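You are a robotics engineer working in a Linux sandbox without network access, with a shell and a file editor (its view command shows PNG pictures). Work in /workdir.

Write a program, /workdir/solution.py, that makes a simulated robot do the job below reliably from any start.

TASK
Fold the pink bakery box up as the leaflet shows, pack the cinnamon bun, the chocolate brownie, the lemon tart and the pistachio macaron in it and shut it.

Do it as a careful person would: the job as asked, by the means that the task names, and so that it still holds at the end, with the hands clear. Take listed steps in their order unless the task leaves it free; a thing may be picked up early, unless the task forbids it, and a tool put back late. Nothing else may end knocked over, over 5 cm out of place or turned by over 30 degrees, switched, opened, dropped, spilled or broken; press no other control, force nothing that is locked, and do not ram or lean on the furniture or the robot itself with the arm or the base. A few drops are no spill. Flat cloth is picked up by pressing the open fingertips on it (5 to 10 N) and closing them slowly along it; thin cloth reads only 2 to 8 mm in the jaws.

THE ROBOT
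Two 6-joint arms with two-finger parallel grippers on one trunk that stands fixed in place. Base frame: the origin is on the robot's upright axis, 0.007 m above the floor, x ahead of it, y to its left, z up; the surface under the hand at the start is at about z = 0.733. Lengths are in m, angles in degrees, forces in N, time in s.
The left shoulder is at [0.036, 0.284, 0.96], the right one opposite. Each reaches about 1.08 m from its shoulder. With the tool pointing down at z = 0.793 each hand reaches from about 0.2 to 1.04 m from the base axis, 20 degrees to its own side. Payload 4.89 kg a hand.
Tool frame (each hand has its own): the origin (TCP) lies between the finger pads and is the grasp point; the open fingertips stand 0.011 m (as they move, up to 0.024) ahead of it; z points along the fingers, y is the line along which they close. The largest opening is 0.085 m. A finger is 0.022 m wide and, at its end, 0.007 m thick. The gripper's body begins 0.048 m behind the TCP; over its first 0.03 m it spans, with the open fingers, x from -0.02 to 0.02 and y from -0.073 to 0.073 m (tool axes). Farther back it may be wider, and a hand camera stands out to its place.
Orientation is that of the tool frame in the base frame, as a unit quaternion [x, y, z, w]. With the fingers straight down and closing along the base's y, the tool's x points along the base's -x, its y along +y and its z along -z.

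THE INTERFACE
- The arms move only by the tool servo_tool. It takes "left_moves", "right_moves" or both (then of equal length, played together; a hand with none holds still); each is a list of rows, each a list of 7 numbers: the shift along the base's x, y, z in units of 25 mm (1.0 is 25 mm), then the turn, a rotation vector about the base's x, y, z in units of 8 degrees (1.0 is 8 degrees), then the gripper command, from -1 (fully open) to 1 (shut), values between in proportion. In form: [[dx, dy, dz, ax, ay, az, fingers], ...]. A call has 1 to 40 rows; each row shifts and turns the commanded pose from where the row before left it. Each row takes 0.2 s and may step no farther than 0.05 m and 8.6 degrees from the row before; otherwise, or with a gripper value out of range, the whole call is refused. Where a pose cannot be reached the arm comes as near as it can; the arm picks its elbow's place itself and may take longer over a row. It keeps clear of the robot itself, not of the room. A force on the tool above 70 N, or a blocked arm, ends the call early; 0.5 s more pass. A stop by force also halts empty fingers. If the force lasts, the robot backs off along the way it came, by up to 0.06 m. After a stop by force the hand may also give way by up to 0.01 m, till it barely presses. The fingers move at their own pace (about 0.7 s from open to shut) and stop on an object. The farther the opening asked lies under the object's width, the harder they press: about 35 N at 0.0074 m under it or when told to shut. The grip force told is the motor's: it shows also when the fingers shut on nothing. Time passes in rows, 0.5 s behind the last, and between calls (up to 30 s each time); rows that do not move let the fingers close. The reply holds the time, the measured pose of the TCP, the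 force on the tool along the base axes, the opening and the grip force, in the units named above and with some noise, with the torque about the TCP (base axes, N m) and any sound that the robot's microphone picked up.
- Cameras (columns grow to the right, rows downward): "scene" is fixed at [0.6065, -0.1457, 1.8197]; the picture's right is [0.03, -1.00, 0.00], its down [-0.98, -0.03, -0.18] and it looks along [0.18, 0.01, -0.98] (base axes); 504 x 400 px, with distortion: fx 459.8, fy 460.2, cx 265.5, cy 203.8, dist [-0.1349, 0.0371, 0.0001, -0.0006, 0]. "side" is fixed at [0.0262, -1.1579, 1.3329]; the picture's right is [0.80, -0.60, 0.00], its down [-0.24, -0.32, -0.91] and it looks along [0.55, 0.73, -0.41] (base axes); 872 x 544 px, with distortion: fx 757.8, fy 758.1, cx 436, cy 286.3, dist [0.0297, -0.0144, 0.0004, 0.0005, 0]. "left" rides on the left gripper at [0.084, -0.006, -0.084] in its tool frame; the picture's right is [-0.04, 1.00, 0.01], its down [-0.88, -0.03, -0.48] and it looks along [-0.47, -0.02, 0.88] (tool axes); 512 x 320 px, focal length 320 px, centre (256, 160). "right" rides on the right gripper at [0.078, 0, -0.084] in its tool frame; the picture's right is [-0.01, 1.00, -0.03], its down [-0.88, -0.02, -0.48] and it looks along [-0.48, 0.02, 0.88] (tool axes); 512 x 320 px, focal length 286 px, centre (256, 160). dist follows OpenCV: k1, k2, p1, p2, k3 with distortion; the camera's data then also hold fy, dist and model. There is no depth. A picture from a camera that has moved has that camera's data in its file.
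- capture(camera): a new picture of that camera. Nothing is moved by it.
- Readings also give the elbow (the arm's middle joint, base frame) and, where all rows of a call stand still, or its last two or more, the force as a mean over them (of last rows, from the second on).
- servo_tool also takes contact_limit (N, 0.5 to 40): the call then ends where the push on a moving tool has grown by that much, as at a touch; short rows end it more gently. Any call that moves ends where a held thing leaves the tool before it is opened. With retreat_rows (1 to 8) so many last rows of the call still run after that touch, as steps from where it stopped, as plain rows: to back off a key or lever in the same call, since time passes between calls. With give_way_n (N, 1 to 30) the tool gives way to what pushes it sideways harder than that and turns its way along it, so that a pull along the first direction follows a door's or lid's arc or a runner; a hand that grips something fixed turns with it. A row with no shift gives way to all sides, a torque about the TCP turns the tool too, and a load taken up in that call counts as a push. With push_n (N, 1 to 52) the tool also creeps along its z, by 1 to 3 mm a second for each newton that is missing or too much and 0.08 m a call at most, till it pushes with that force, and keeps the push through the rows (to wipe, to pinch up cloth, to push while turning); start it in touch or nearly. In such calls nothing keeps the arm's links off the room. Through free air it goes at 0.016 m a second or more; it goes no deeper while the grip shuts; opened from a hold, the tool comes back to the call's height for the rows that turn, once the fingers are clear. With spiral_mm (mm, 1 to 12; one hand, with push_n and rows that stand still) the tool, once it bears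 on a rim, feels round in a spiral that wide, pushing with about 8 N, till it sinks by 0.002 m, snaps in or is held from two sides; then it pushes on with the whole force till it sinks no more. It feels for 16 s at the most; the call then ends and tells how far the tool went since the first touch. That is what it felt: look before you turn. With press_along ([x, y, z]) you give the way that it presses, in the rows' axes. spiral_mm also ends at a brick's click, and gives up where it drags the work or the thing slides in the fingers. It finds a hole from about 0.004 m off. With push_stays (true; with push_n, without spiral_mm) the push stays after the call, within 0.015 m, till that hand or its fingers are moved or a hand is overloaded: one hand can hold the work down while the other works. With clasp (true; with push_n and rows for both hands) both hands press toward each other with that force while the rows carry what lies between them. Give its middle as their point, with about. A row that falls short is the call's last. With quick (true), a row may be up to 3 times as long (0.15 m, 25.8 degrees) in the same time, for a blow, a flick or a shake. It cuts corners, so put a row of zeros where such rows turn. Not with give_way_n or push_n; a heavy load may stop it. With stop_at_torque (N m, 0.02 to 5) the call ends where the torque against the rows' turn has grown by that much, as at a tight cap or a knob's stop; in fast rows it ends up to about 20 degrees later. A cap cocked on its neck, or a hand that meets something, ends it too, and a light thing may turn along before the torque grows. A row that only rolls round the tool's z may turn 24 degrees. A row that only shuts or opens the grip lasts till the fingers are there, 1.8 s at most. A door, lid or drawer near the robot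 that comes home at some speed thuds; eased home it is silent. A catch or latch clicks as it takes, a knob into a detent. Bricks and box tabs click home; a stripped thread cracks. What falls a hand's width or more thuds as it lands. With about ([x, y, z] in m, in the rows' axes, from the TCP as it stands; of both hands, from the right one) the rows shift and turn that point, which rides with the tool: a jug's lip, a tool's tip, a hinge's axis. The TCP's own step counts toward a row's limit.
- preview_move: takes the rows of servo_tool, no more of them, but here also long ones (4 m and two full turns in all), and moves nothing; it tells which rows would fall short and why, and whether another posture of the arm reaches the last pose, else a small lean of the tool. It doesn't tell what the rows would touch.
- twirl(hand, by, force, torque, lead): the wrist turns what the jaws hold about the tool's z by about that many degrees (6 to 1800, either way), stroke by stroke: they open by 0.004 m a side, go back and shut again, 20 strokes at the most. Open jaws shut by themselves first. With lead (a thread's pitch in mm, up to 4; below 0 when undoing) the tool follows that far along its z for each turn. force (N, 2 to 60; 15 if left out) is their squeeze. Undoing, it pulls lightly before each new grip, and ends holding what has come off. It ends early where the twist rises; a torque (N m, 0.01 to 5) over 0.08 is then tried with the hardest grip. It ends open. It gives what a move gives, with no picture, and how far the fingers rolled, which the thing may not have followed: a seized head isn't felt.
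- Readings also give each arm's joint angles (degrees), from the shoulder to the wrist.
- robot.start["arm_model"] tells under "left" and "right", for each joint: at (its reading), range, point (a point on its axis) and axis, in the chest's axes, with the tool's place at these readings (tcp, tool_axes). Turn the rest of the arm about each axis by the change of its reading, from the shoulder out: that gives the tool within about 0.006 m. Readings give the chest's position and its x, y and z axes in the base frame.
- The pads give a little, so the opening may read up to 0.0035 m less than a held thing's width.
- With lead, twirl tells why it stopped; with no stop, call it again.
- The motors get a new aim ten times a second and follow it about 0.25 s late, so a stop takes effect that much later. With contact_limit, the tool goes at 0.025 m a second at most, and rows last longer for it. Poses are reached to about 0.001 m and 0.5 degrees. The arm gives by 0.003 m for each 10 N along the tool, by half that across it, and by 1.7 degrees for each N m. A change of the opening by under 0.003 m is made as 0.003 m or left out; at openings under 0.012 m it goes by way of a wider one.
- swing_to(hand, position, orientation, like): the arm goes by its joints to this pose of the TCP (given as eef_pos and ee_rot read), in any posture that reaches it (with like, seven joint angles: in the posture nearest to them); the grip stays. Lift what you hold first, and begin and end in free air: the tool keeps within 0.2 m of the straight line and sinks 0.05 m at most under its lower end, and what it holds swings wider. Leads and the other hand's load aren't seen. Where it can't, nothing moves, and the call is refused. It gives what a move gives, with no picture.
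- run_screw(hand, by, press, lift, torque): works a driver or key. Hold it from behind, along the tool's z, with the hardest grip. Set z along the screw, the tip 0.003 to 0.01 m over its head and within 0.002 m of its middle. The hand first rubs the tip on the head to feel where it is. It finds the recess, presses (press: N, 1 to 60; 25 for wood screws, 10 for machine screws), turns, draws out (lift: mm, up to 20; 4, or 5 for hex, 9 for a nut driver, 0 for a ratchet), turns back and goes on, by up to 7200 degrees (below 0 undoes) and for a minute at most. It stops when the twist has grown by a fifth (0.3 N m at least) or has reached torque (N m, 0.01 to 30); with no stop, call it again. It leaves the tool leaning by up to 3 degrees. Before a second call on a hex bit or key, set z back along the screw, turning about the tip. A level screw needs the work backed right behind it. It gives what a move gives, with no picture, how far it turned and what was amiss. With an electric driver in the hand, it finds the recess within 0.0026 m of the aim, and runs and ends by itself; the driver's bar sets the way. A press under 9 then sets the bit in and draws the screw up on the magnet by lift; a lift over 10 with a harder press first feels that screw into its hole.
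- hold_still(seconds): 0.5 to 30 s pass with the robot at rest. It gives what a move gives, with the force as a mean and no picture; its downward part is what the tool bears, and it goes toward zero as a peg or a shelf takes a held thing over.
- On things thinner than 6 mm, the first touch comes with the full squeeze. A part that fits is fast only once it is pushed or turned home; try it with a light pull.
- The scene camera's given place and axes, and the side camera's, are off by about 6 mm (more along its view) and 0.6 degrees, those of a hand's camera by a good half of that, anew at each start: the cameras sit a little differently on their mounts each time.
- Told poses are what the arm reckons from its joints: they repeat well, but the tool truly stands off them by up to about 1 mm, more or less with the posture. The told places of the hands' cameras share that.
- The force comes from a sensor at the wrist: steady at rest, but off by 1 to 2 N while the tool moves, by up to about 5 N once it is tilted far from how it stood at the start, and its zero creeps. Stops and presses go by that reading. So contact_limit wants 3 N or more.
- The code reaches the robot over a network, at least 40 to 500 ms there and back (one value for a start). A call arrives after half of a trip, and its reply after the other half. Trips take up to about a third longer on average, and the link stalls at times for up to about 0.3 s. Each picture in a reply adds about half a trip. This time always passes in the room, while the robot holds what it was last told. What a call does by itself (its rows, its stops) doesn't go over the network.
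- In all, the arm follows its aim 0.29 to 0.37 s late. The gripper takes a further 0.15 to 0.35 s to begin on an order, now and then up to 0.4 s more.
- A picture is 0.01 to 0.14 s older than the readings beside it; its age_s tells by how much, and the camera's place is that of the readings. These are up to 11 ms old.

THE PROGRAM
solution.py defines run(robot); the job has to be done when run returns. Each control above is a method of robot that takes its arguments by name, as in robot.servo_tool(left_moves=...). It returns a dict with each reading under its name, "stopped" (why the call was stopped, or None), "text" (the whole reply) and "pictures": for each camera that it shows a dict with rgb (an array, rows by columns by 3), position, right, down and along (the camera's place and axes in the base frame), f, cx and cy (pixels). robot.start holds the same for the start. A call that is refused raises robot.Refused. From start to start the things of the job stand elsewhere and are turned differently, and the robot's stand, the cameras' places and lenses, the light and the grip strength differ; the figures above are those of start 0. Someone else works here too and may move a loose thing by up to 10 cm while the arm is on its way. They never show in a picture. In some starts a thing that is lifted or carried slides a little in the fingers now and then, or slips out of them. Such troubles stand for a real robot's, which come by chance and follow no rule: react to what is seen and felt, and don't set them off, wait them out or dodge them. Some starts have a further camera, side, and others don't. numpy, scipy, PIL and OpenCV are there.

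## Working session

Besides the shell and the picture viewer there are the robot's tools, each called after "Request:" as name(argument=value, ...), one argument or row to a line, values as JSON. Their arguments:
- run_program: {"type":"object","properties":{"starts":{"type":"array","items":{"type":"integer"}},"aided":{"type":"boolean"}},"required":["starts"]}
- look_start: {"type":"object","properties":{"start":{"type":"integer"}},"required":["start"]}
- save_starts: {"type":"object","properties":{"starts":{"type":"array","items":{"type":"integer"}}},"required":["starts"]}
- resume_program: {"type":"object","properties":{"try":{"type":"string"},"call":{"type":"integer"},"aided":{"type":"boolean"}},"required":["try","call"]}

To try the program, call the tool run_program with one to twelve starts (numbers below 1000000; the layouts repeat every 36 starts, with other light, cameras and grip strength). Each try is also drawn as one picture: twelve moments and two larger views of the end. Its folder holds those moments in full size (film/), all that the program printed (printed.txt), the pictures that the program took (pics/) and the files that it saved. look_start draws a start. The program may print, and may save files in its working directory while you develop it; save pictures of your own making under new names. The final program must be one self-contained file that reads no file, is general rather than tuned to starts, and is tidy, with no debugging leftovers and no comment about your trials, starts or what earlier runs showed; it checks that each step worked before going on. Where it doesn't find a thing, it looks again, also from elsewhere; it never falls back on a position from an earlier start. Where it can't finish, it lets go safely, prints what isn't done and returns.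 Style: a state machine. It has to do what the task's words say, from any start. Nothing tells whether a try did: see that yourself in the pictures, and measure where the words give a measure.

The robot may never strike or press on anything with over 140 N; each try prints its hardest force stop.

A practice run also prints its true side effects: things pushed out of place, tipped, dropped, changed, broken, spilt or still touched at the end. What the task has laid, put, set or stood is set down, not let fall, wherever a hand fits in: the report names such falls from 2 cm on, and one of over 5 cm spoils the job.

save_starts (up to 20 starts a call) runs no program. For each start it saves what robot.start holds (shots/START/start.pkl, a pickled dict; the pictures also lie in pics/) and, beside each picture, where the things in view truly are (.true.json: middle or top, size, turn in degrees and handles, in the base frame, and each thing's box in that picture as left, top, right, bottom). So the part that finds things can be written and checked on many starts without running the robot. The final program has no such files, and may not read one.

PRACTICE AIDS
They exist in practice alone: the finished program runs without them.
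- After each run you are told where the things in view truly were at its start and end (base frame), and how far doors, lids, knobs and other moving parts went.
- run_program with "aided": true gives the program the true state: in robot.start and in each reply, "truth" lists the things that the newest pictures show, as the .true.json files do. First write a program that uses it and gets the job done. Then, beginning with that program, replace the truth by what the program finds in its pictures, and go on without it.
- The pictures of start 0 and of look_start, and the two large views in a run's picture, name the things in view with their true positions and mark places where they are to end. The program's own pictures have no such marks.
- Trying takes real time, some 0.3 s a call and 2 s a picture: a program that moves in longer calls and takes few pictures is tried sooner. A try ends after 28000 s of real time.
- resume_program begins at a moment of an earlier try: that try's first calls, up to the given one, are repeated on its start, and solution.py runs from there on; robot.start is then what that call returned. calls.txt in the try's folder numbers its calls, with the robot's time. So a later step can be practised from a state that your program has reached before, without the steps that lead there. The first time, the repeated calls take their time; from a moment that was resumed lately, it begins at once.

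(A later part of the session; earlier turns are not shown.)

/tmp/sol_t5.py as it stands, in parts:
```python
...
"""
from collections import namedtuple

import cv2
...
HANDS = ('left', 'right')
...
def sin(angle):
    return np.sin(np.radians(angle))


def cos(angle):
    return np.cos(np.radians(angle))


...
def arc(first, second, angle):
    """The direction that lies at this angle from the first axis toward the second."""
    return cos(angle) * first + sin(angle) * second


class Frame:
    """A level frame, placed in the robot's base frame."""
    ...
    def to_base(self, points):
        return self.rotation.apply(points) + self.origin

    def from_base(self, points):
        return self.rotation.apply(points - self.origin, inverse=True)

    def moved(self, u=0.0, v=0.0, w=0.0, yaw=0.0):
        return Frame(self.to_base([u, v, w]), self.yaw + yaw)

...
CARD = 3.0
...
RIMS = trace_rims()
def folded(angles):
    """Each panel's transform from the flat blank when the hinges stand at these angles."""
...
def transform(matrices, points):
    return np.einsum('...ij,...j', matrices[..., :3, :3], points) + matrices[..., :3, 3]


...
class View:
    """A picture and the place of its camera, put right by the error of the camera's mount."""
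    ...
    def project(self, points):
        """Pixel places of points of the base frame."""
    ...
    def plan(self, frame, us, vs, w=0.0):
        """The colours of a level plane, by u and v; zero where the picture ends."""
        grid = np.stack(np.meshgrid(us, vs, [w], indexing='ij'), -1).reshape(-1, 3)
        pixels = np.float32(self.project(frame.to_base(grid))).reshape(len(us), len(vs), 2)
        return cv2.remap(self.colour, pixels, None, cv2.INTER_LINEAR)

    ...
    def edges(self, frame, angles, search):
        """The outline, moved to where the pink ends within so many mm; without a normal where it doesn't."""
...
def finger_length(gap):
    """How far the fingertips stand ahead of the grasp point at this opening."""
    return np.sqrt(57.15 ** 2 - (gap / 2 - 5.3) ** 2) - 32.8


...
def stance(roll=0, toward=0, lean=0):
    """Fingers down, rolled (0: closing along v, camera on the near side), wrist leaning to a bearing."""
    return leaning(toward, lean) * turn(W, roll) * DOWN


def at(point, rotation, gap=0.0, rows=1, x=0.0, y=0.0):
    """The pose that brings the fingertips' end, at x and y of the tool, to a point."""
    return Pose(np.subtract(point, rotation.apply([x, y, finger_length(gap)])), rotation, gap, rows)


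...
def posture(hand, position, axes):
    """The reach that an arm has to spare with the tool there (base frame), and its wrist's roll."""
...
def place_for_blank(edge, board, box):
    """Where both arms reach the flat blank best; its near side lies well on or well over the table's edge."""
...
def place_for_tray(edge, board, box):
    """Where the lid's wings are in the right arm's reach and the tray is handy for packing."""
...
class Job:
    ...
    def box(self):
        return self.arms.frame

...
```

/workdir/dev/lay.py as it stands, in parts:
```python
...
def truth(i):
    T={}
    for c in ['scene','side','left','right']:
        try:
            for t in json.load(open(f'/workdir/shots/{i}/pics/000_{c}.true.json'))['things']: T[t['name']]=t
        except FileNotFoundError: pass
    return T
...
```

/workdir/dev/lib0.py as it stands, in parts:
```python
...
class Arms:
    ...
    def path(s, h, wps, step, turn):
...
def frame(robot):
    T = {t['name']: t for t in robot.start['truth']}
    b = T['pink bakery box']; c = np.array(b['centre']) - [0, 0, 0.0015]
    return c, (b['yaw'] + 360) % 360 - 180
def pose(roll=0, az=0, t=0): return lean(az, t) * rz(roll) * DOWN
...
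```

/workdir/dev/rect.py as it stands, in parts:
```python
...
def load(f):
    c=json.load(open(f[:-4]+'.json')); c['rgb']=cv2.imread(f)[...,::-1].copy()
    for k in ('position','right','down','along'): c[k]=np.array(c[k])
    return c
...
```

View /workdir/v/a.png

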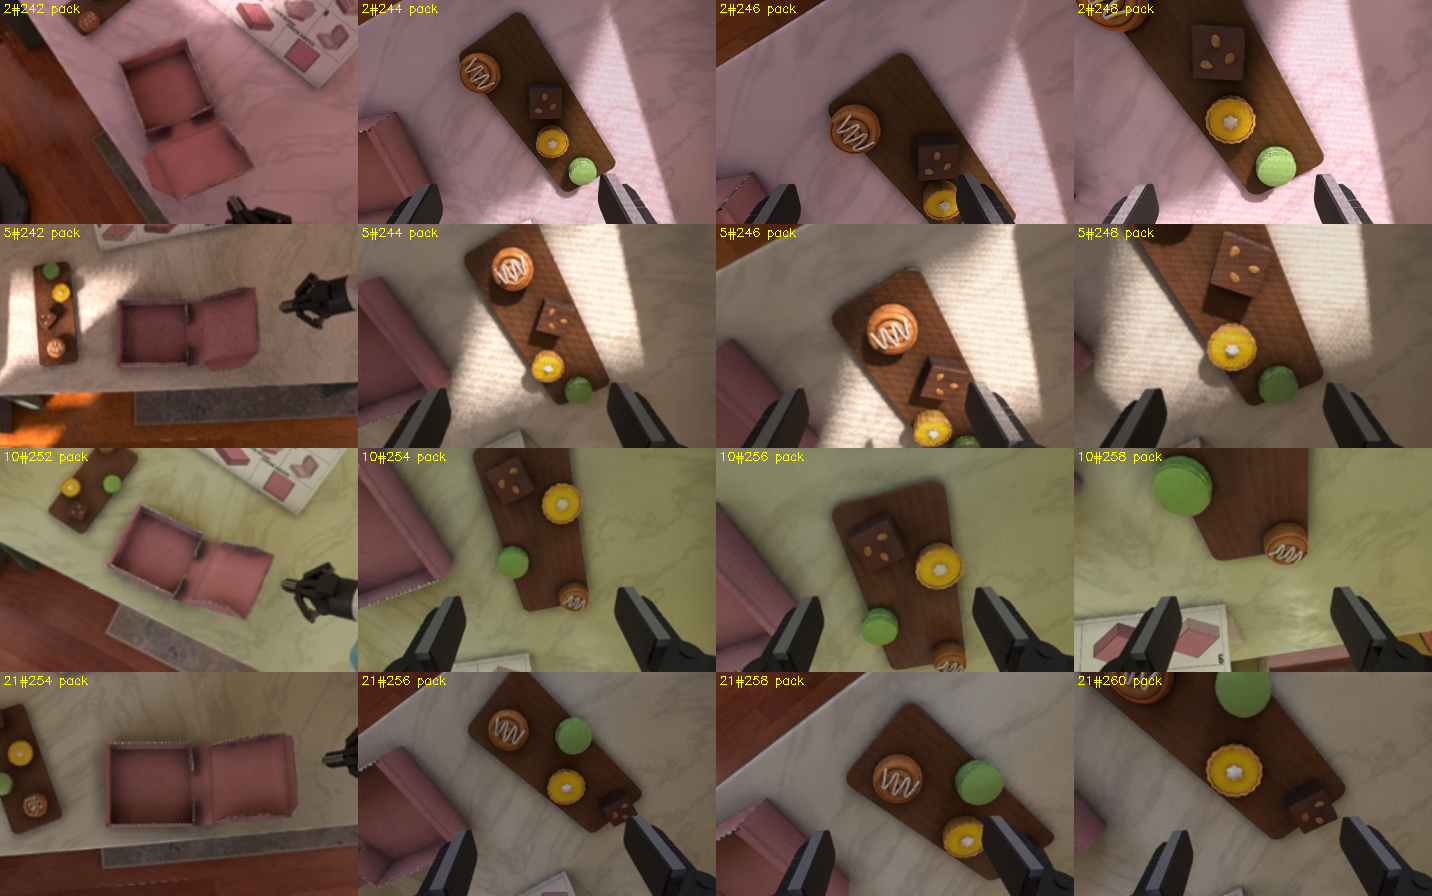

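View /workdir/v/b.png

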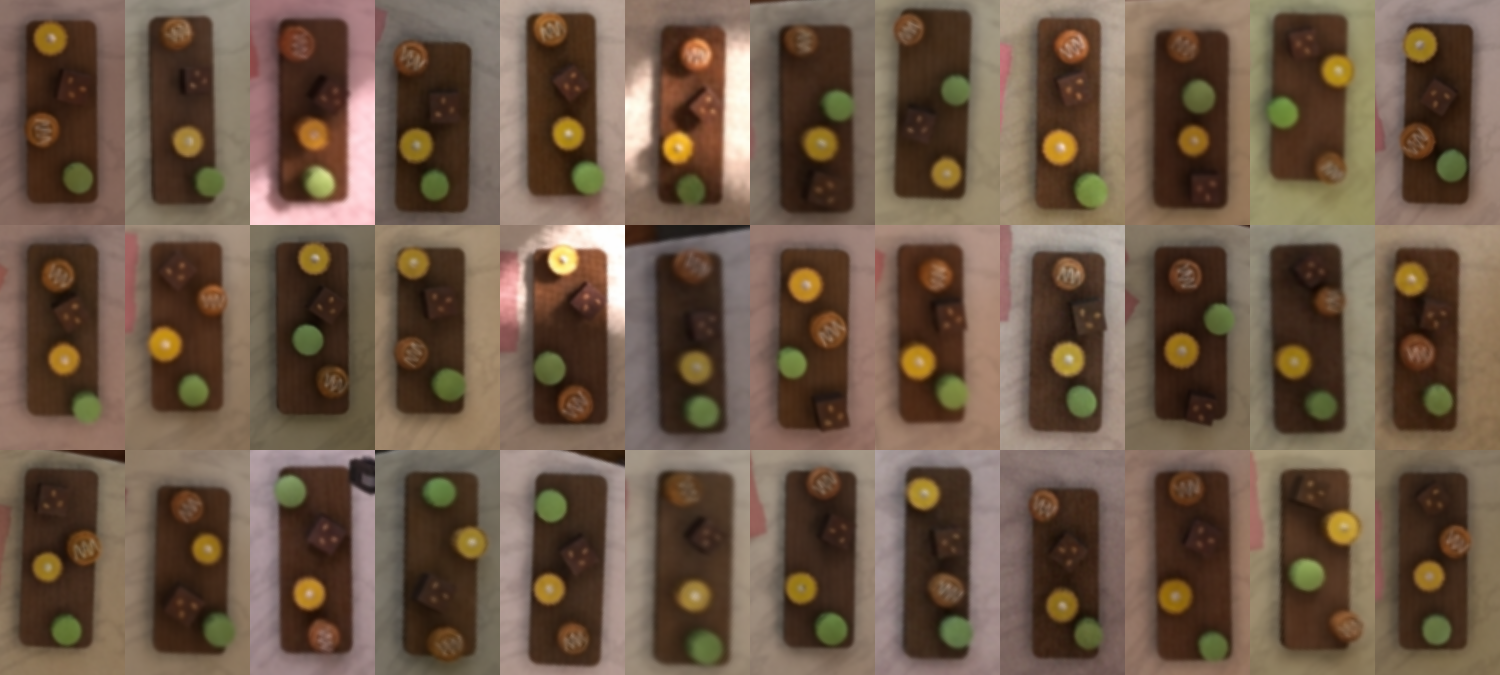

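```bash
cd /workdir; cat > dev/t6.py <<'E'
import sys,pickle,glob,numpy as np,cv2,json
open('/tmp/sol_t5.py','w').write(''.join(open(f).read() for f in sorted(glob.glob('/workdir/src/[a-z]_*.py')))); sys.path.insert(0,'/tmp')
import sol_t5 as S
sys.path.insert(0,'dev'); from lay import truth
CAKES=('cinnamon bun', 'chocolate brownie', 'lemon tart', 'pistachio macaron')
L=[]
for r in sorted(glob.glob('runs/038_*')):
    D=[pickle.load(open(f,'rb')) for f in sorted(glob.glob(r+'/v*_left.pkl'))]
    L.append([(S.View('left',d['picture'],d['mounts']),d['T']) for d in D if d['state']=='pack'])
for i in range(36):
    st=pickle.load(open(f'/workdir/shots/{i}/start.pkl','rb')); L.append([(S.View(h,st['pictures'][h],{h:np.zeros(6)}),truth(i)) for h in S.HANDS])
rows=[]
for n in CAKES:
    ims=[]
    for G in L:
        best=[]
        for v,T in G:
            t=T[n]; c=np.array(t['centre'])*1000; px=v.project(c[None])[0]
            if 40<px[0]<470 and 40<px[1]<240: best.append((np.linalg.norm(c-v.position),v,t,c))
        if not best: continue
        _,v,t,c=min(best,key=lambda x:x[0]); a=np.arange(-40,40,.7)
        im=np.exp(v.plan(S.Frame(c,t['yaw']),a,a,t['size'][2]*500))-12; im=np.uint8(np.clip(im*230/np.percentile(im,99.5),0,255))[...,::-1].copy(); ims.append(im)
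    rows.append(np.hstack((ims+[ims[0]*0]*13)[:13]))
    sz=np.array([truth(i)[n]['size'] for i in range(36)])*1000; print(n,len(ims),sz.min(0),sz.max(0))
cv2.imwrite('v/a.png',np.vstack(rows))
E
python3 dev/t6.py
```

```text
cinnamon bun 24 [48. 47. 26.] [56. 55. 30.]
chocolate brownie 28 [43. 43. 22.] [50. 50. 26.]
lemon tart 19 [49. 48. 19.] [57. 56. 23.]
pistachio macaron 12 [44. 42. 24.] [50. 49. 28.]
```

View /workdir/v/a.png

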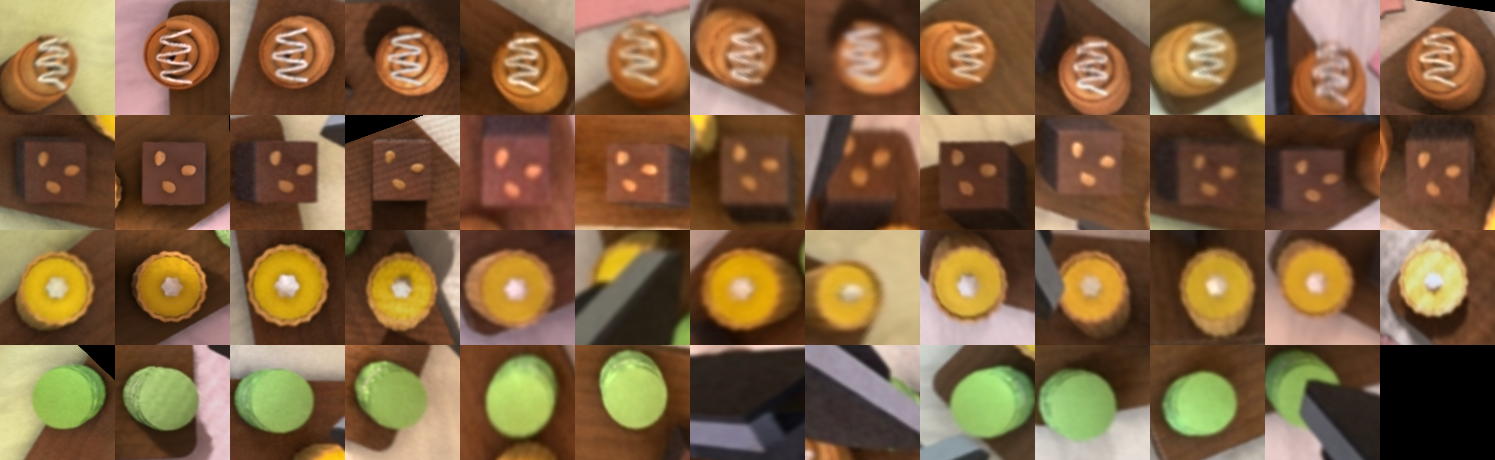

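```bash
cd /workdir; cat > /tmp/t7.py <<'E'
exec(open('/workdir/dev/t6.py').read().split('rows=[]')[0])
ims=[]
for n,gs in ((CAKES[0],(1,2)),(CAKES[1],(0,1))):
  for g in gs:
    best=[]
    for v,T in L[g]:
        t=T[n]; c=np.array(t['centre'])*1000; px=v.project(c[None])[0]
        if 40<px[0]<470 and 40<px[1]<240: best.append((np.linalg.norm(c-v.position),v,t,c))
    _,v,t,c=min(best,key=lambda x:x[0]); a=np.arange(-30,30,1/6); F=S.Frame(c,t['yaw']); print(t['size'],F.from_base(v.position).round())
    im=np.exp(v.plan(F,a,a,t['size'][2]*500-2))-12; im=np.uint8(np.clip(im*230/np.percentile(im,99.5),0,255))[...,::-1].copy()
    im[::60]=im[::60]//2+60; im[:,::60]=im[:,::60]//2+60; ims.append(im)
cv2.imwrite('v/a.png',np.hstack(ims))
E
python3 /tmp/t7.py
```

```text
[0.053, 0.052, 0.027] [-68.  80. 199.]
[0.053, 0.051, 0.027] [-48.  84. 200.]
[0.044, 0.044, 0.024] [-51. -75. 201.]
[0.045, 0.045, 0.025] [ 15.  24. 200.]
```

View /workdir/v/a.png

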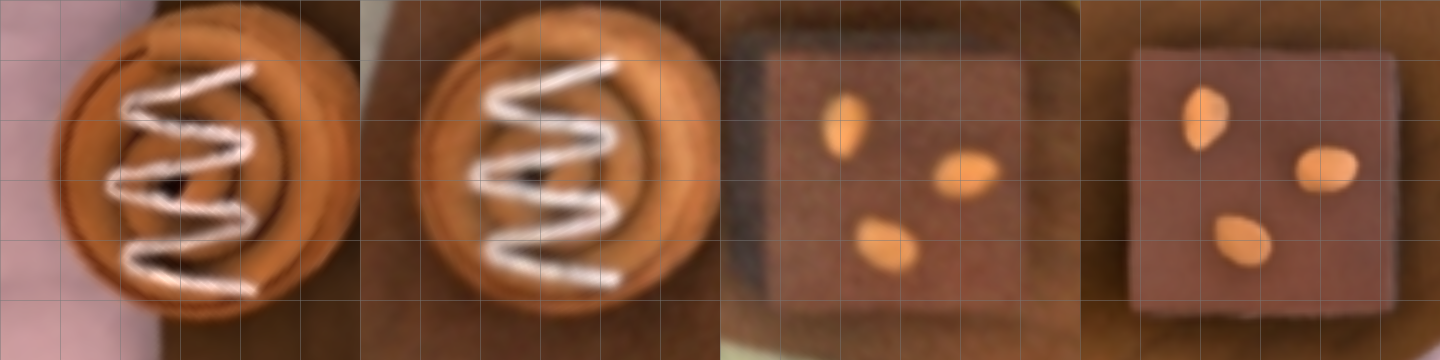

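```bash
cd /workdir; cat > src/e_pastry.py <<'E'
# ---------------------------------------------------------------- pastries

Pastry = namedtuple('Pastry', 'width height square hue tint strokes stroke_width radius level')
ICING = [[(-18.5, 12), (-12, -11), (-6, 13), (0, -13), (6, 13), (12.5, -11), (18.5, 12)]]
ALMONDS = [[(-11.5, -10), (-10, -10)], [(-2, 10), (-2, 11.5)], [(9.5, -4), (10.5, -3)]]
SPOT = [[(0, 0), (0, 0)]]
PASTRIES = {
    'cinnamon bun': Pastry(52, 28, False, (0.4, 0.5), (0, 0, 1), ICING, 3, 21, 26),
    'chocolate brownie': Pastry(46.5, 24, True, (0.4, 0.2), (0.5, 0.5, 0), ALMONDS, 8, 20, 23),
    'lemon tart': Pastry(53, 21, False, (0.3, 1.2), (0, -0.5, 1), SPOT, 12, 20, 18),
    'pistachio macaron': Pastry(46.5, 26, False, (-0.3, 0.6), (-1, 1, 0), SPOT, 47, 31, 13),
}


def mark_pattern(pastry, yaw):
    """The pattern, one mm to a pixel, by which a pastry is known from above."""
    size = 2 * pastry.radius + 1
    fine = np.zeros((5 * size, 5 * size), np.float32)
    for stroke in pastry.strokes:
        points = np.array(stroke) @ [[sin(yaw), cos(yaw)], [cos(yaw), -sin(yaw)]] + pastry.radius
        cv2.polylines(fine, [np.int32(np.round(5 * points + 2))], False, 1, 5 * pastry.stroke_width)
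    return cv2.GaussianBlur(cv2.resize(fine, (size, size), interpolation=cv2.INTER_AREA), (0, 0), 1.3)


def search_pastry(view, pastry, around, reach):
    """How like the pastry the best match near a place is, and the frame of that match's underside."""
    steps = np.arange(-reach - pastry.radius, reach + pastry.radius + 1.0)
    colour = view.plan(around, steps, steps, pastry.level)
    span = np.arange(-pastry.radius, pastry.radius + 1)
    disc = np.float32(np.hypot(span, span[:, None]) <= pastry.radius)
    disc /= disc.sum()

    def mean(image, weights=1):
        return cv2.matchTemplate(np.float32(image), np.float32(disc * weights), cv2.TM_CCORR)

    def likeness(yaw):
        pattern = mark_pattern(pastry, yaw)
        pattern -= np.sum(disc * pattern)
        _, score, _, (j, i) = cv2.minMaxLoc(gain * mean(tinted, pattern / np.sqrt(np.sum(disc * pattern ** 2))))
        return score, i - reach, j - reach, yaw

    tinted = colour @ pastry.tint
    red, yellow = (mean(colour[..., i] - colour[..., i + 1]) - hue for i, hue in enumerate(pastry.hue))
    gain = np.exp(-(red / 0.6) ** 2 - (yellow / 1.0) ** 2) / np.sqrt(mean(tinted ** 2) - mean(tinted) ** 2 + 0.004)
    best = max(map(likeness, range(0, 360, 360 if pastry.strokes is SPOT else 8)))
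    score, u, v, yaw = max(likeness(best[3] + more) for more in range(-4, 5, 2))
    return score, around.moved(u, v, 0, yaw)


E
cat > dev/t7.py <<'E'
exec(open('/workdir/dev/t6.py').read().split('rows=[]')[0])
from multiprocessing import Pool
for i in range(36):
    st=pickle.load(open(f'/workdir/shots/{i}/start.pkl','rb')); L.append([(S.View('scene',st['pictures']['scene'],{'scene':np.zeros(6)}),truth(i))])
def one(n):
    out={}
    for gi,G in enumerate(L):
        for v,T in G:
            t=T[n]; c=np.array(t['centre'])*1000; px=v.project(c[None])[0]; foot=c-[0,0,t['size'][2]*500]
            s,f=S.search_pastry(v,S.PASTRIES[n],S.Frame(foot+[40,-30,0]),230); e=np.linalg.norm((f.origin-foot)[:2]); dy=(f.yaw-t['yaw']+180)%360-180
            k=('scene' if v.camera=='scene' else 'cal' if gi<6 else 'hand')
            if e<(25 if k=='scene' else 12): out.setdefault(k+' hit',[]).append((round(s,2),f'{s*100:.0f}'+(f'/{e:.1f}'+(f'/{dy:.0f}' if 'brown' in n else '') if k=='cal' else '')))
            else: out.setdefault(k+' miss',[]).append((-s,f'{s*100:.0f}'+('!' if k=='scene' or (30<px[0]<480 and 30<px[1]<200) else '')))
    return n+'\n'+'\n'.join(f'  {k} {len(x)}: '+' '.join(b for a,b in sorted(x)[:12]) for k,x in sorted(out.items()))
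print('\n'.join(Pool(2).map(one,CAKES)))
E
time python3 dev/t7.py
```

```text
cinnamon bun
  cal hit 8: 59/1.4 69/1.0 73/1.0 76/1.4 78/0.0 78/2.2 81/1.0 82/2.0
  cal miss 4: 43 41 41 40
  hand hit 37: 46 55 56 59 62 63 66 68 68 69 72 72
  hand miss 35: 70 67 65 54 51 48 47 47 46 45 45 44
  scene hit 36: 47 47 56 58 58 63 65 65 66 66 68 68
chocolate brownie
  cal hit 10: 76/2.2/2 81/1.0/2 83/1.4/0 85/1.0/1 86/1.0/1 86/4.0/1 86/4.2/-1 87/1.0/1 87/4.5/-1 88/1.4/-1
  cal miss 2: 44 33
  hand hit 42: 46 51 70 72 73 75 77 79 79 80 80 81
  hand miss 30: 82 80 62 49 46 44 43 41 41 38 38 37
  scene hit 36: 59 65 65 71 72 73 75 75 77 77 77 77
lemon tart
  cal hit 11: 75/2.2 76/1.0 76/2.2 77/0.0 77/1.4 79/4.0 79/6.1 81/1.0 83/1.4 88/2.2 90/1.0
  cal miss 1: 21
  hand hit 41: 26 33 41 45 51 58 63 63 64 68 69 69
  hand miss 31: 74 62 29 23 22 22 22 22 22 21 21 20
  scene hit 36: 36 51 53 58 63 66 67 68 69 69 72 72
pistachio macaron
  cal hit 11: 36/11.0 56/2.0 58/1.4 58/2.2 59/0.0 59/1.4 59/4.0 61/6.3 65/2.2 65/3.0 68/2.0
  cal miss 1: 19
  hand hit 26: 36 41 41 48 48 51 52 53 54 54 55 55
  hand miss 46: 61 61 57! 56 54 53 51 50 48 44 42 41
  scene hit 36: 53 55 56 57 57 57 57 59 60 60 60 61
real	0m43.265s
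user	1m23.135s
sys	0m1.925s
```

```bash
cd /workdir; cat > /tmp/t8.py <<'E'
exec(open('/workdir/dev/t6.py').read().split('rows=[]')[0])
np.set_printoptions(precision=2,suppress=True,linewidth=200)
for i in range(36):
    st=pickle.load(open(f'/workdir/shots/{i}/start.pkl','rb')); L.append([(S.View('scene',st['pictures']['scene'],{'scene':np.zeros(6)}),truth(i))])
ims=[]
for n in CAKES:
    H=[];M=[]; P=S.PASTRIES[n]
    for gi,G in enumerate(L):
        for v,T in G:
            t=T[n]; c=np.array(t['centre'])*1000; foot=c-[0,0,t['size'][2]*500]
            s,f=S.search_pastry(v,P,S.Frame(foot+[40,-30,0]),230) if 'mac' in n else S.search_pastry(v,P,S.Frame(foot),25); e=np.linalg.norm((f.origin-foot)[:2])
            a=np.arange(-14,15.); col=v.plan(f,a,a,P.level).mean((0,1)); h=-np.diff(col)
            if e<22 and s>.45: H.append(h)
            elif s>.35 and 'mac' in n: M.append([s,e,*h])
            if gi<6 and 3<e<22 and s>.5: print(n[-5:],gi,(f.origin-foot)[:2],(v.position-c).round(),end='; ')
    print('\n',n,np.percentile(H,[0,5,50,95,100],axis=0).T.ravel()); 
    if M: print(np.array(M).ravel())
E
python3 /tmp/t8.py
```

```text
 cinnamon bun [0.14 0.21 0.29 0.38 0.44 0.11 0.17 0.3  0.4  0.49]
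ownie 1 [4. 2.] [-150.   -1.  200.]; ownie 2 [3. 3.] [-234.  -35.  282.]; ownie 2 [4. 0.] [-150.  -13.  202.]; 
 chocolate brownie [0.23 0.29 0.4  0.46 0.48 0.13 0.16 0.27 0.36 0.44]
 tart 1 [6. 1.] [-215.   12.  201.];  tart 5 [4. 0.] [-232.   60.  201.]; 
 lemon tart [0.08 0.13 0.21 0.29 0.38 0.58 0.67 0.89 1.22 1.42]
caron 0 [-6.  2.] [-175.  107.  199.]; caron 2 [-4.  0.] [-135.  -32.  200.]; 
 pistachio macaron [-0.26 -0.24 -0.15 -0.06 -0.04  0.43  0.44  0.56  0.7   0.74]
[  0.36  11.05  -0.05   0.26   0.42  13.04  -0.12   0.47   0.38  15.13  -0.06   0.19   0.41   6.08  -0.05   0.33   0.39  17.49  -0.04   0.51   0.39 176.03   0.03   0.39   0.39  36.4   -0.04   0.46
   0.44  15.26  -0.09   0.5    0.41  25.55  -0.14   0.27   0.41   5.83  -0.04   0.52   0.36  11.4   -0.06   0.48]
```

```bash
cd /workdir; python3 - <<'E'
s=open('src/e_pastry.py').read()
s=s.replace("(0.4, 0.5), (0, 0, 1)","(0.3, 0.3), (0, 0, 1)").replace("(0.4, 0.2), (0.5, 0.5, 0), ALMONDS, 8, 20, 23","(0.4, 0.3), (0.5, 0.5, 0), ALMONDS, 8, 20, 24")
s=s.replace("(0.3, 1.2), (0, -0.5, 1), SPOT, 12, 20, 18","(0.2, 1.0), (0, -0.5, 1), SPOT, 12, 20, 20").replace("(-0.3, 0.6), (-1, 1, 0), SPOT, 47, 31, 13","(-0.2, 0.6), (-1.5, 2, -0.5), SPOT, 47, 31, 12")
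s=s.replace("(red / 0.6) ** 2 - (yellow / 1.0) ** 2","(red / 0.4) ** 2 - (yellow / 0.8) ** 2")
open('src/e_pastry.py','w').write(s)
E
python3 dev/t7.py
```

```text
cinnamon bun
  cal hit 8: 62/1.4 68/1.0 71/0.0 73/1.0 78/1.4 79/2.2 85/1.0 87/2.0
  cal miss 4: 46 42 40 38
  hand hit 37: 58 61 63 64 67 72 72 74 74 74 74 75
  hand miss 35: 75 66 59 52 52 52 51 49 48 48 47 47
  scene hit 35: 48 53 60 62 62 62 66 67 68 69 70 70
  scene miss 1: 48!
chocolate brownie
  cal hit 10: 76/2.2/2 82/1.4/0 83/1.0/0 83/1.4/1 84/2.8/-1 86/1.0/1 86/1.0/3 86/1.4/-1 86/3.0/1 86/3.6/-1
  cal miss 2: 42 33
  hand hit 42: 46 50 68 68 70 73 73 75 77 78 79 79
  hand miss 30: 80 79 60 49 46 44 43 41 39 38 38 38
  scene hit 36: 57 62 63 70 72 73 73 74 75 75 75 76
lemon tart
  cal hit 11: 64/2.0 64/2.8 68/2.0 71/0.0 72/1.4 74/1.0 74/1.4 75/0.0 75/1.4 75/4.1 82/1.0
  cal miss 1: 22
  hand hit 41: 30 37 43 47 51 52 57 67 68 68 69 69
  hand miss 31: 79 78 34 25 24 23 23 23 21 20 20 19
  scene hit 36: 41 60 60 61 66 71 72 72 73 73 75 78
pistachio macaron
  cal hit 11: 36/11.0 60/2.0 62/4.1 62/4.1 62/4.1 63/4.1 64/3.2 72/2.8 73/1.4 73/9.2 78/2.0
  cal miss 1: 14
  hand hit 33: 20 42 42 46 48 49 50 53 54 56 59 60
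  hand miss 39: 76 64 64 57! 49 41 38 37 36 35 35 32
  scene hit 36: 51 52 56 56 58 59 62 62 63 63 64 66
```

```bash
cd /workdir; python3 - <<'E'
s=open('src/e_pastry.py').read()
s=s.replace("(-1.5, 2, -0.5)","(-2, 2.4, -0.4)").replace("tinted = colour @ pastry.tint","tinted = np.maximum(colour @ pastry.tint, 0)")
s+='''def pastry_points(pastry, place, box):
    """Points on a pastry's skin, in the box's frame."""
    ring = np.array([arc(U, V, angle) for angle in range(0, 360, 15)])
    if pastry.square:
        ring /= abs(ring).max(axis=1, keepdims=True)
    skin = [ring * pastry.width / 2 * out + pastry.height * up * W for out, up in ((1, 0.4), (1, 1), (0.4, 1))]
    return box.from_base(place.to_base(np.vstack(skin)))


def clearance(points, positions, axes, gap):
    """How far the gripper, in each of several poses, keeps from the nearest of these points."""
    tip, half = finger_length(gap), gap / 2
    parts = [((-11, half, tip - 42), (11, half + 13, tip)), ((-19, 0, -50), (19, half + 28, tip - 42)),
             ((-22, 0, -80), (22, 73, -48)), ((-57, 0, -260), (45, 45, -78)), ((45, 0, -125), (106, 24, -78))]
    local = (points - positions[:, None]) @ axes
    local[..., 1] = abs(local[..., 1])
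    return np.min([np.maximum(low - local, local - high).max(axis=2).min(axis=1) for low, high in parts], axis=0)


def grasp(pastry, foot, heading, lean):
    """The jaws round a pastry that stands at foot; a positive lean raises the camera."""
    rotation = stance(heading, heading, lean)
    z, tip = rotation.apply(W), 5.5 + 8 * sin(abs(lean))
    return at(foot + pastry.height / 2 * W + z * (tip - pastry.height / 2) / z[2], rotation, pastry.width - 4)


SLOTS = [np.array([u, v, CARD]) for u in (33, -33) for v in (-36, 35)]
HEADINGS, LEANS = np.arange(0, 360, 15), (0, 12, -12, 22, 30, 38)
CARRY = 70.0
Transfer = namedtuple('Transfer', 'merit name hand lean take slot put')


def rate_grasps(box, hand, pastry, foot, headings, lean, gap, obstacles):
    """The margin, in reach, in roll or in room, that each heading of a grasp leaves, and the wrist's rolls."""
    poses = [grasp(pastry, foot, heading, lean) for heading in headings]
    positions = np.array([pose.position for pose in poses])
    axes = np.array([pose.rotation.as_matrix() for pose in poses])
    reach, roll = posture(hand, box.to_base(positions + CARRY * W), box.rotation.as_matrix() @ axes)
    near = obstacles[np.linalg.norm(obstacles - foot, axis=1).argsort()[:400]]
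    return np.min([reach - 3, (170 - abs(roll)) / 2, clearance(near, positions, axes, gap)], axis=0), roll


def plan_transfer(box, angles, places, name):
    """The hand, the grasp and the slot with which a pastry gets into the tray most safely."""
    pastry, foot = PASTRIES[name], box.from_base(places[name].origin)
    others = np.vstack([pastry_points(PASTRIES[other], places[other], box) for other in places if other != name])
    walls = transform(folded(angles)[RIMS.panel], RIMS.point)[::2]
    obstacles = np.vstack([others, walls[walls[:, 2] > 15]])
    takes = places[name].yaw - box.yaw + np.arange(0, 360, 90) if pastry.square else HEADINGS
    swing = abs((HEADINGS - takes[:, None] + 180) % 360 - 180)
    options = []
    for hand, lean in product(HANDS, LEANS):
        taking, first_roll = rate_grasps(box, hand, pastry, foot, takes, lean, pastry.width + 20, obstacles)
        for slot in SLOTS:
            putting, last_roll = rate_grasps(box, hand, pastry, slot, HEADINGS, lean, pastry.width + 10, obstacles)
            room = np.linalg.norm((others - slot)[:, :2], axis=1).min() - pastry.width / 2
            merits = (np.minimum(taking[:, None], 8) + np.minimum(putting, 8) + 3 * min(room - 4, 0)
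                      - abs(lean) / 12 - swing / 90 - 99 * (abs(last_roll - first_roll[:, None]) + swing > 240))
            i, j = np.unravel_index(merits.argmax(), merits.shape)
            options.append(Transfer(merits[i, j], name, hand, lean, takes[i], slot, HEADINGS[j]))
    return max(options, key=lambda option: option.merit)


'''
open('src/e_pastry.py','w').write(s)
s=open('src/a_geo.py').read()
s=s.replace("from collections import namedtuple\n","from collections import Counter, namedtuple\nfrom functools import partial\nfrom itertools import product\n")
open('src/a_geo.py','w').write(s)
E
cat > dev/t9.py <<'E'
import sys,pickle,glob,numpy as np,time
open('/tmp/sol_t5.py','w').write(''.join(open(f).read() for f in sorted(glob.glob('/workdir/src/[a-z]_*.py')))); sys.path.insert(0,'/tmp')
import sol_t5 as S
sys.path.insert(0,'dev'); from lay import truth
from multiprocessing import Pool
E=pickle.load(open('/workdir/dev/edges.pkl','rb'))
def one(i):
    b,e,B=[S.Frame(*x) for x in E[i]]; T=truth(i); box=S.place_for_tray(e,B,S.place_for_blank(e,B,b))
    A={k:90 for k in S.PANELS if k!='base'}; A.update({'back':37,'lid':6,'flap':47})
    P={n:S.Frame([*np.array(T[n]['centre'][:2])*1000,box.origin[2]+12],T[n]['yaw']) for n in S.PASTRIES}; todo=list(P); out=[]
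    while todo:
        t=max((S.plan_transfer(box,A,P,n) for n in todo),key=lambda t:t.merit); todo.remove(t.name)
        P[t.name]=S.Frame(box.to_base(t.slot),P[t.name].yaw+t.put-t.take); out.append((t.merit,f"{t.name.split()[1][:2]}{t.hand[0].upper()}{t.lean}:{t.merit:.0f}"))
    return min(out)[0],f'{i} '+' '.join(x[1] for x in out)
R=sorted(Pool(2).map(one,range(36))); print(' | '.join(x[1] for x in R[:18])); print([round(x[0]) for x in R])
E
export OMP_NUM_THREADS=1; time python3 dev/t9.py
```

```text
9 buR12:15 maR12:14 taR22:13 brL30:-3 | 10 maL-12:15 taL0:14 brR30:13 buR38:2 | 34 maR-12:15 brR12:15 taR22:13 buR38:2 | 32 buR12:15 brR30:13 taR38:9 maL22:4 | 23 taR12:15 brR-12:15 buR22:13 maR38:4 | 7 buL-12:15 maL0:14 brR30:13 taL-12:8 | 21 buL-12:15 taL0:14 maR30:13 brL-12:8 | 35 taL-12:15 buL0:15 brL22:13 maL-12:8 | 19 buR12:15 brR0:15 taR22:13 maL12:8 | 25 buR12:15 taR12:15 brR30:13 maL12:8 | 30 buL-12:15 brL0:14 taR38:12 maL30:8 | 16 taR12:15 brL-12:15 buL22:13 maR22:8 | 14 buL-12:15 taL0:14 maL-12:10 brL12:9 | 3 buR12:15 brR0:14 taR22:13 maR30:9 | 12 buR12:15 taR12:15 brR30:13 maR30:9 | 18 buL12:15 taL-12:15 maL30:13 brL-12:9 | 5 buL-12:15 taL0:14 maL22:13 brR-12:9 | 15 taL-12:15 brR12:15 buL22:13 maR12:10
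[-3, 2, 2, 4, 4, 8, 8, 8, 8, 8, 8, 8, 9, 9, 9, 9, 9, 10, 10, 10, 10, 10, 10, 10, 11, 11, 11, 11, 11, 11, 11, 11, 11, 11, 12, 12]
real	0m41.445s
user	1m14.224s
sys	0m0.128s
```

```bash
cd /workdir && ls src dev && wc -l src/*.py && cat src/a_geo.py
```

```text
dev:
b.sh
dry.py
dry2.py
dryhook.py
e1.py
e10.py
e11.py
e12.py
e13.py
e14.py
e15.py
e16.py
e17.py
e18.py
e19.py
e2.py
e20.py
e21.py
e3.py
e4.py
e5.py
e6.py
e7.py
e8.py
e9.py
edges.pkl
extra.py
hook.py
kin.py
lay.py
lg.sh
lib0.py
lib1.py
mont.py
pk.py
rect.py
sm.sh
st.sh
t1.py
t2.py
t3.py
t4.py
t5.py
t6.py
t7.py
t9.py
vis.py
x1.py

src:
a_geo.py
b_see.py
c_arms.py
d_plan.py
e_pastry.py
f_job.py
  155 src/a_geo.py
  162 src/b_see.py
  166 src/c_arms.py
  116 src/d_plan.py
  112 src/e_pastry.py
  360 src/f_job.py
 1071 total
"""Folds the pink bakery box, packs the four pastries in it and shuts it.

Lengths are in mm and angles in degrees. Work is planned in the box's frame: its
origin lies on the table under the middle of the base, u points to the far side
wall, v to the front wall (the robot's left) and w up.
"""
from collections import Counter, namedtuple
from functools import partial
from itertools import product

import cv2
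import numpy as np
from scipy.ndimage import map_coordinates
from scipy.optimize import least_squares
from scipy.spatial.transform import Rotation

HANDS = ('left', 'right')
U, V, W = np.eye(3)
NEAR, FAR = -1, 1
BACK, FRONT = -1, 1


class Failed(Exception):
    """A step has not worked."""


# ---------------------------------------------------------------- geometry

def sin(angle):
    return np.sin(np.radians(angle))


def cos(angle):
    return np.cos(np.radians(angle))


def bearing(x, y):
    return np.degrees(np.arctan2(y, x))


def turn(axis, angle):
    return Rotation.from_rotvec(np.multiply(axis, angle), degrees=True)


def arc(first, second, angle):
    """The direction that lies at this angle from the first axis toward the second."""
    return cos(angle) * first + sin(angle) * second


class Frame:
    """A level frame, placed in the robot's base frame."""

    def __init__(self, origin=(0, 0, 0), yaw=0.0):
        self.origin, self.yaw, self.rotation = np.array(origin, float), yaw, turn(W, yaw)

    def to_base(self, points):
        return self.rotation.apply(points) + self.origin

    def from_base(self, points):
        return self.rotation.apply(points - self.origin, inverse=True)

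    def moved(self, u=0.0, v=0.0, w=0.0, yaw=0.0):
        return Frame(self.to_base([u, v, w]), self.yaw + yaw)

    def toward(self, other, share):
        return Frame(self.origin + share * (other.origin - self.origin), self.yaw + share * (other.yaw - self.yaw))

    def distance(self, other):
        """About how far the ends of the blank move between two places."""
        return np.hypot(np.linalg.norm(other.origin - self.origin), 4 * (other.yaw - self.yaw))


CARD = 3.0
Panel = namedtuple('Panel', 'parent hinge axis corners')


def cut_blank():
    """The panels of the flat blank, each with the hinge that joins it to its parent."""
    panels = {}

    def add(name, parent, hinge, outward, corners):
        panels[name] = Panel(parent, hinge * outward + CARD / 2 * W, np.cross(outward, W),
                             np.array([(u, v, CARD / 2) for u, v in corners]))

    def strip(name, parent, v0, v1, u0, u1):
        add(name, parent, abs(v0), np.sign(v1) * V, [(-u0, v0), (u0, v0), (u1, v1), (-u1, v1)])

    strip('base', None, -91.5, 91.5, 86.5, 86.5)
    strip('front', 'base', 91.5, 144.6, 88, 88)
    strip('top', 'front', 144.6, 151.6, 84.5, 84.5)
    strip('inner', 'top', 151.6, 202, 84.5, 81.5)
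    strip('back', 'base', -91.5, -144.6, 88, 88)
    strip('lid', 'back', -144.6, -318, 83.5, 83.5)
    strip('flap', 'lid', -318, -365, 78, 66.5)
    side = [(86.5, -88.2), (140.2, -88.2), (140.2, 88.2), (86.5, 88.2)]
    ear = [(90, 88.2), (138.8, 88.2), (138.8, 128), (129, 148.2), (90, 148.2)]
    wing = [(82, 152.5), (100, 160), (110, 171), (128, 201), (128, 295), (82, 313)]
    for s in (NEAR, FAR):
        add(('side', s), 'base', 86.5, s * U, [(s * u, v) for u, v in side])
        add(('wing', s), 'lid', 82, s * U, [(s * u, -v) for u, v in wing])
        for end in (BACK, FRONT):
            add(('ear', s, end), ('side', s), 88.2, end * V, [(s * u, end * v) for u, v in ear])
    return panels


PANELS = cut_blank()
Rims = namedtuple('Rims', 'panel point outward cut')


def trace_rims():
    """Points along the edges of the flat panels; those that are on no crease are on a cut."""
    rims = []
    for index, (name, panel) in enumerate(PANELS.items()):
        creases = [other for other in PANELS.values() if other is panel or other.parent == name]
        for start, end in zip(np.roll(panel.corners, 1, axis=0), panel.corners):
            length = np.linalg.norm(end - start)
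            outward = np.cross(end - start, W) / length
            outward *= np.sign(outward @ (start - panel.corners.mean(axis=0)))
            for point in np.linspace(start, end, int(length / 3) + 1)[1:-1]:
                cut = all(np.linalg.norm(np.cross(point - crease.hinge, crease.axis)) > 3 for crease in creases)
                rims.append((index, point, outward, cut))
    return Rims(*map(np.array, zip(*rims)))


RIMS = trace_rims()


def folded(angles):
    """Each panel's transform from the flat blank when the hinges stand at these angles."""
    placed = {None: np.eye(4)}
    for name, panel in PANELS.items():
        bend = np.eye(4)
        bend[:3, :3] = turn(panel.axis, angles.get(name, 0)).as_matrix()
        bend[:3, 3] = panel.hinge - bend[:3, :3] @ panel.hinge
        placed[name] = placed[panel.parent] @ bend
    return np.array([placed[name] for name in PANELS])


def transform(matrices, points):
    return np.einsum('...ij,...j', matrices[..., :3, :3], points) + matrices[..., :3, 3]


def first_hit(shape, eye, points):
    """The share of its way at which each ray from the eye to a point meets the folded card, if it does."""
    hits = np.full(len(points), np.inf)
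    for matrix, panel in zip(np.linalg.inv(shape), PANELS.values()):
        start, ends = transform(matrix, eye), transform(matrix, points)
        share = (CARD / 2 - start[2]) / (ends[:, 2] - start[2] + 1e-9)
        offsets = (start + share[:, None] * (ends - start))[:, None] - panel.corners
        turns = np.cross(offsets, np.roll(offsets, 1, axis=1))[..., 2]
        inside = (turns.min(axis=1) * turns.max(axis=1) > 0) & (share > 0)
        hits[inside] = np.minimum(hits, share)[inside]
    return hits
```

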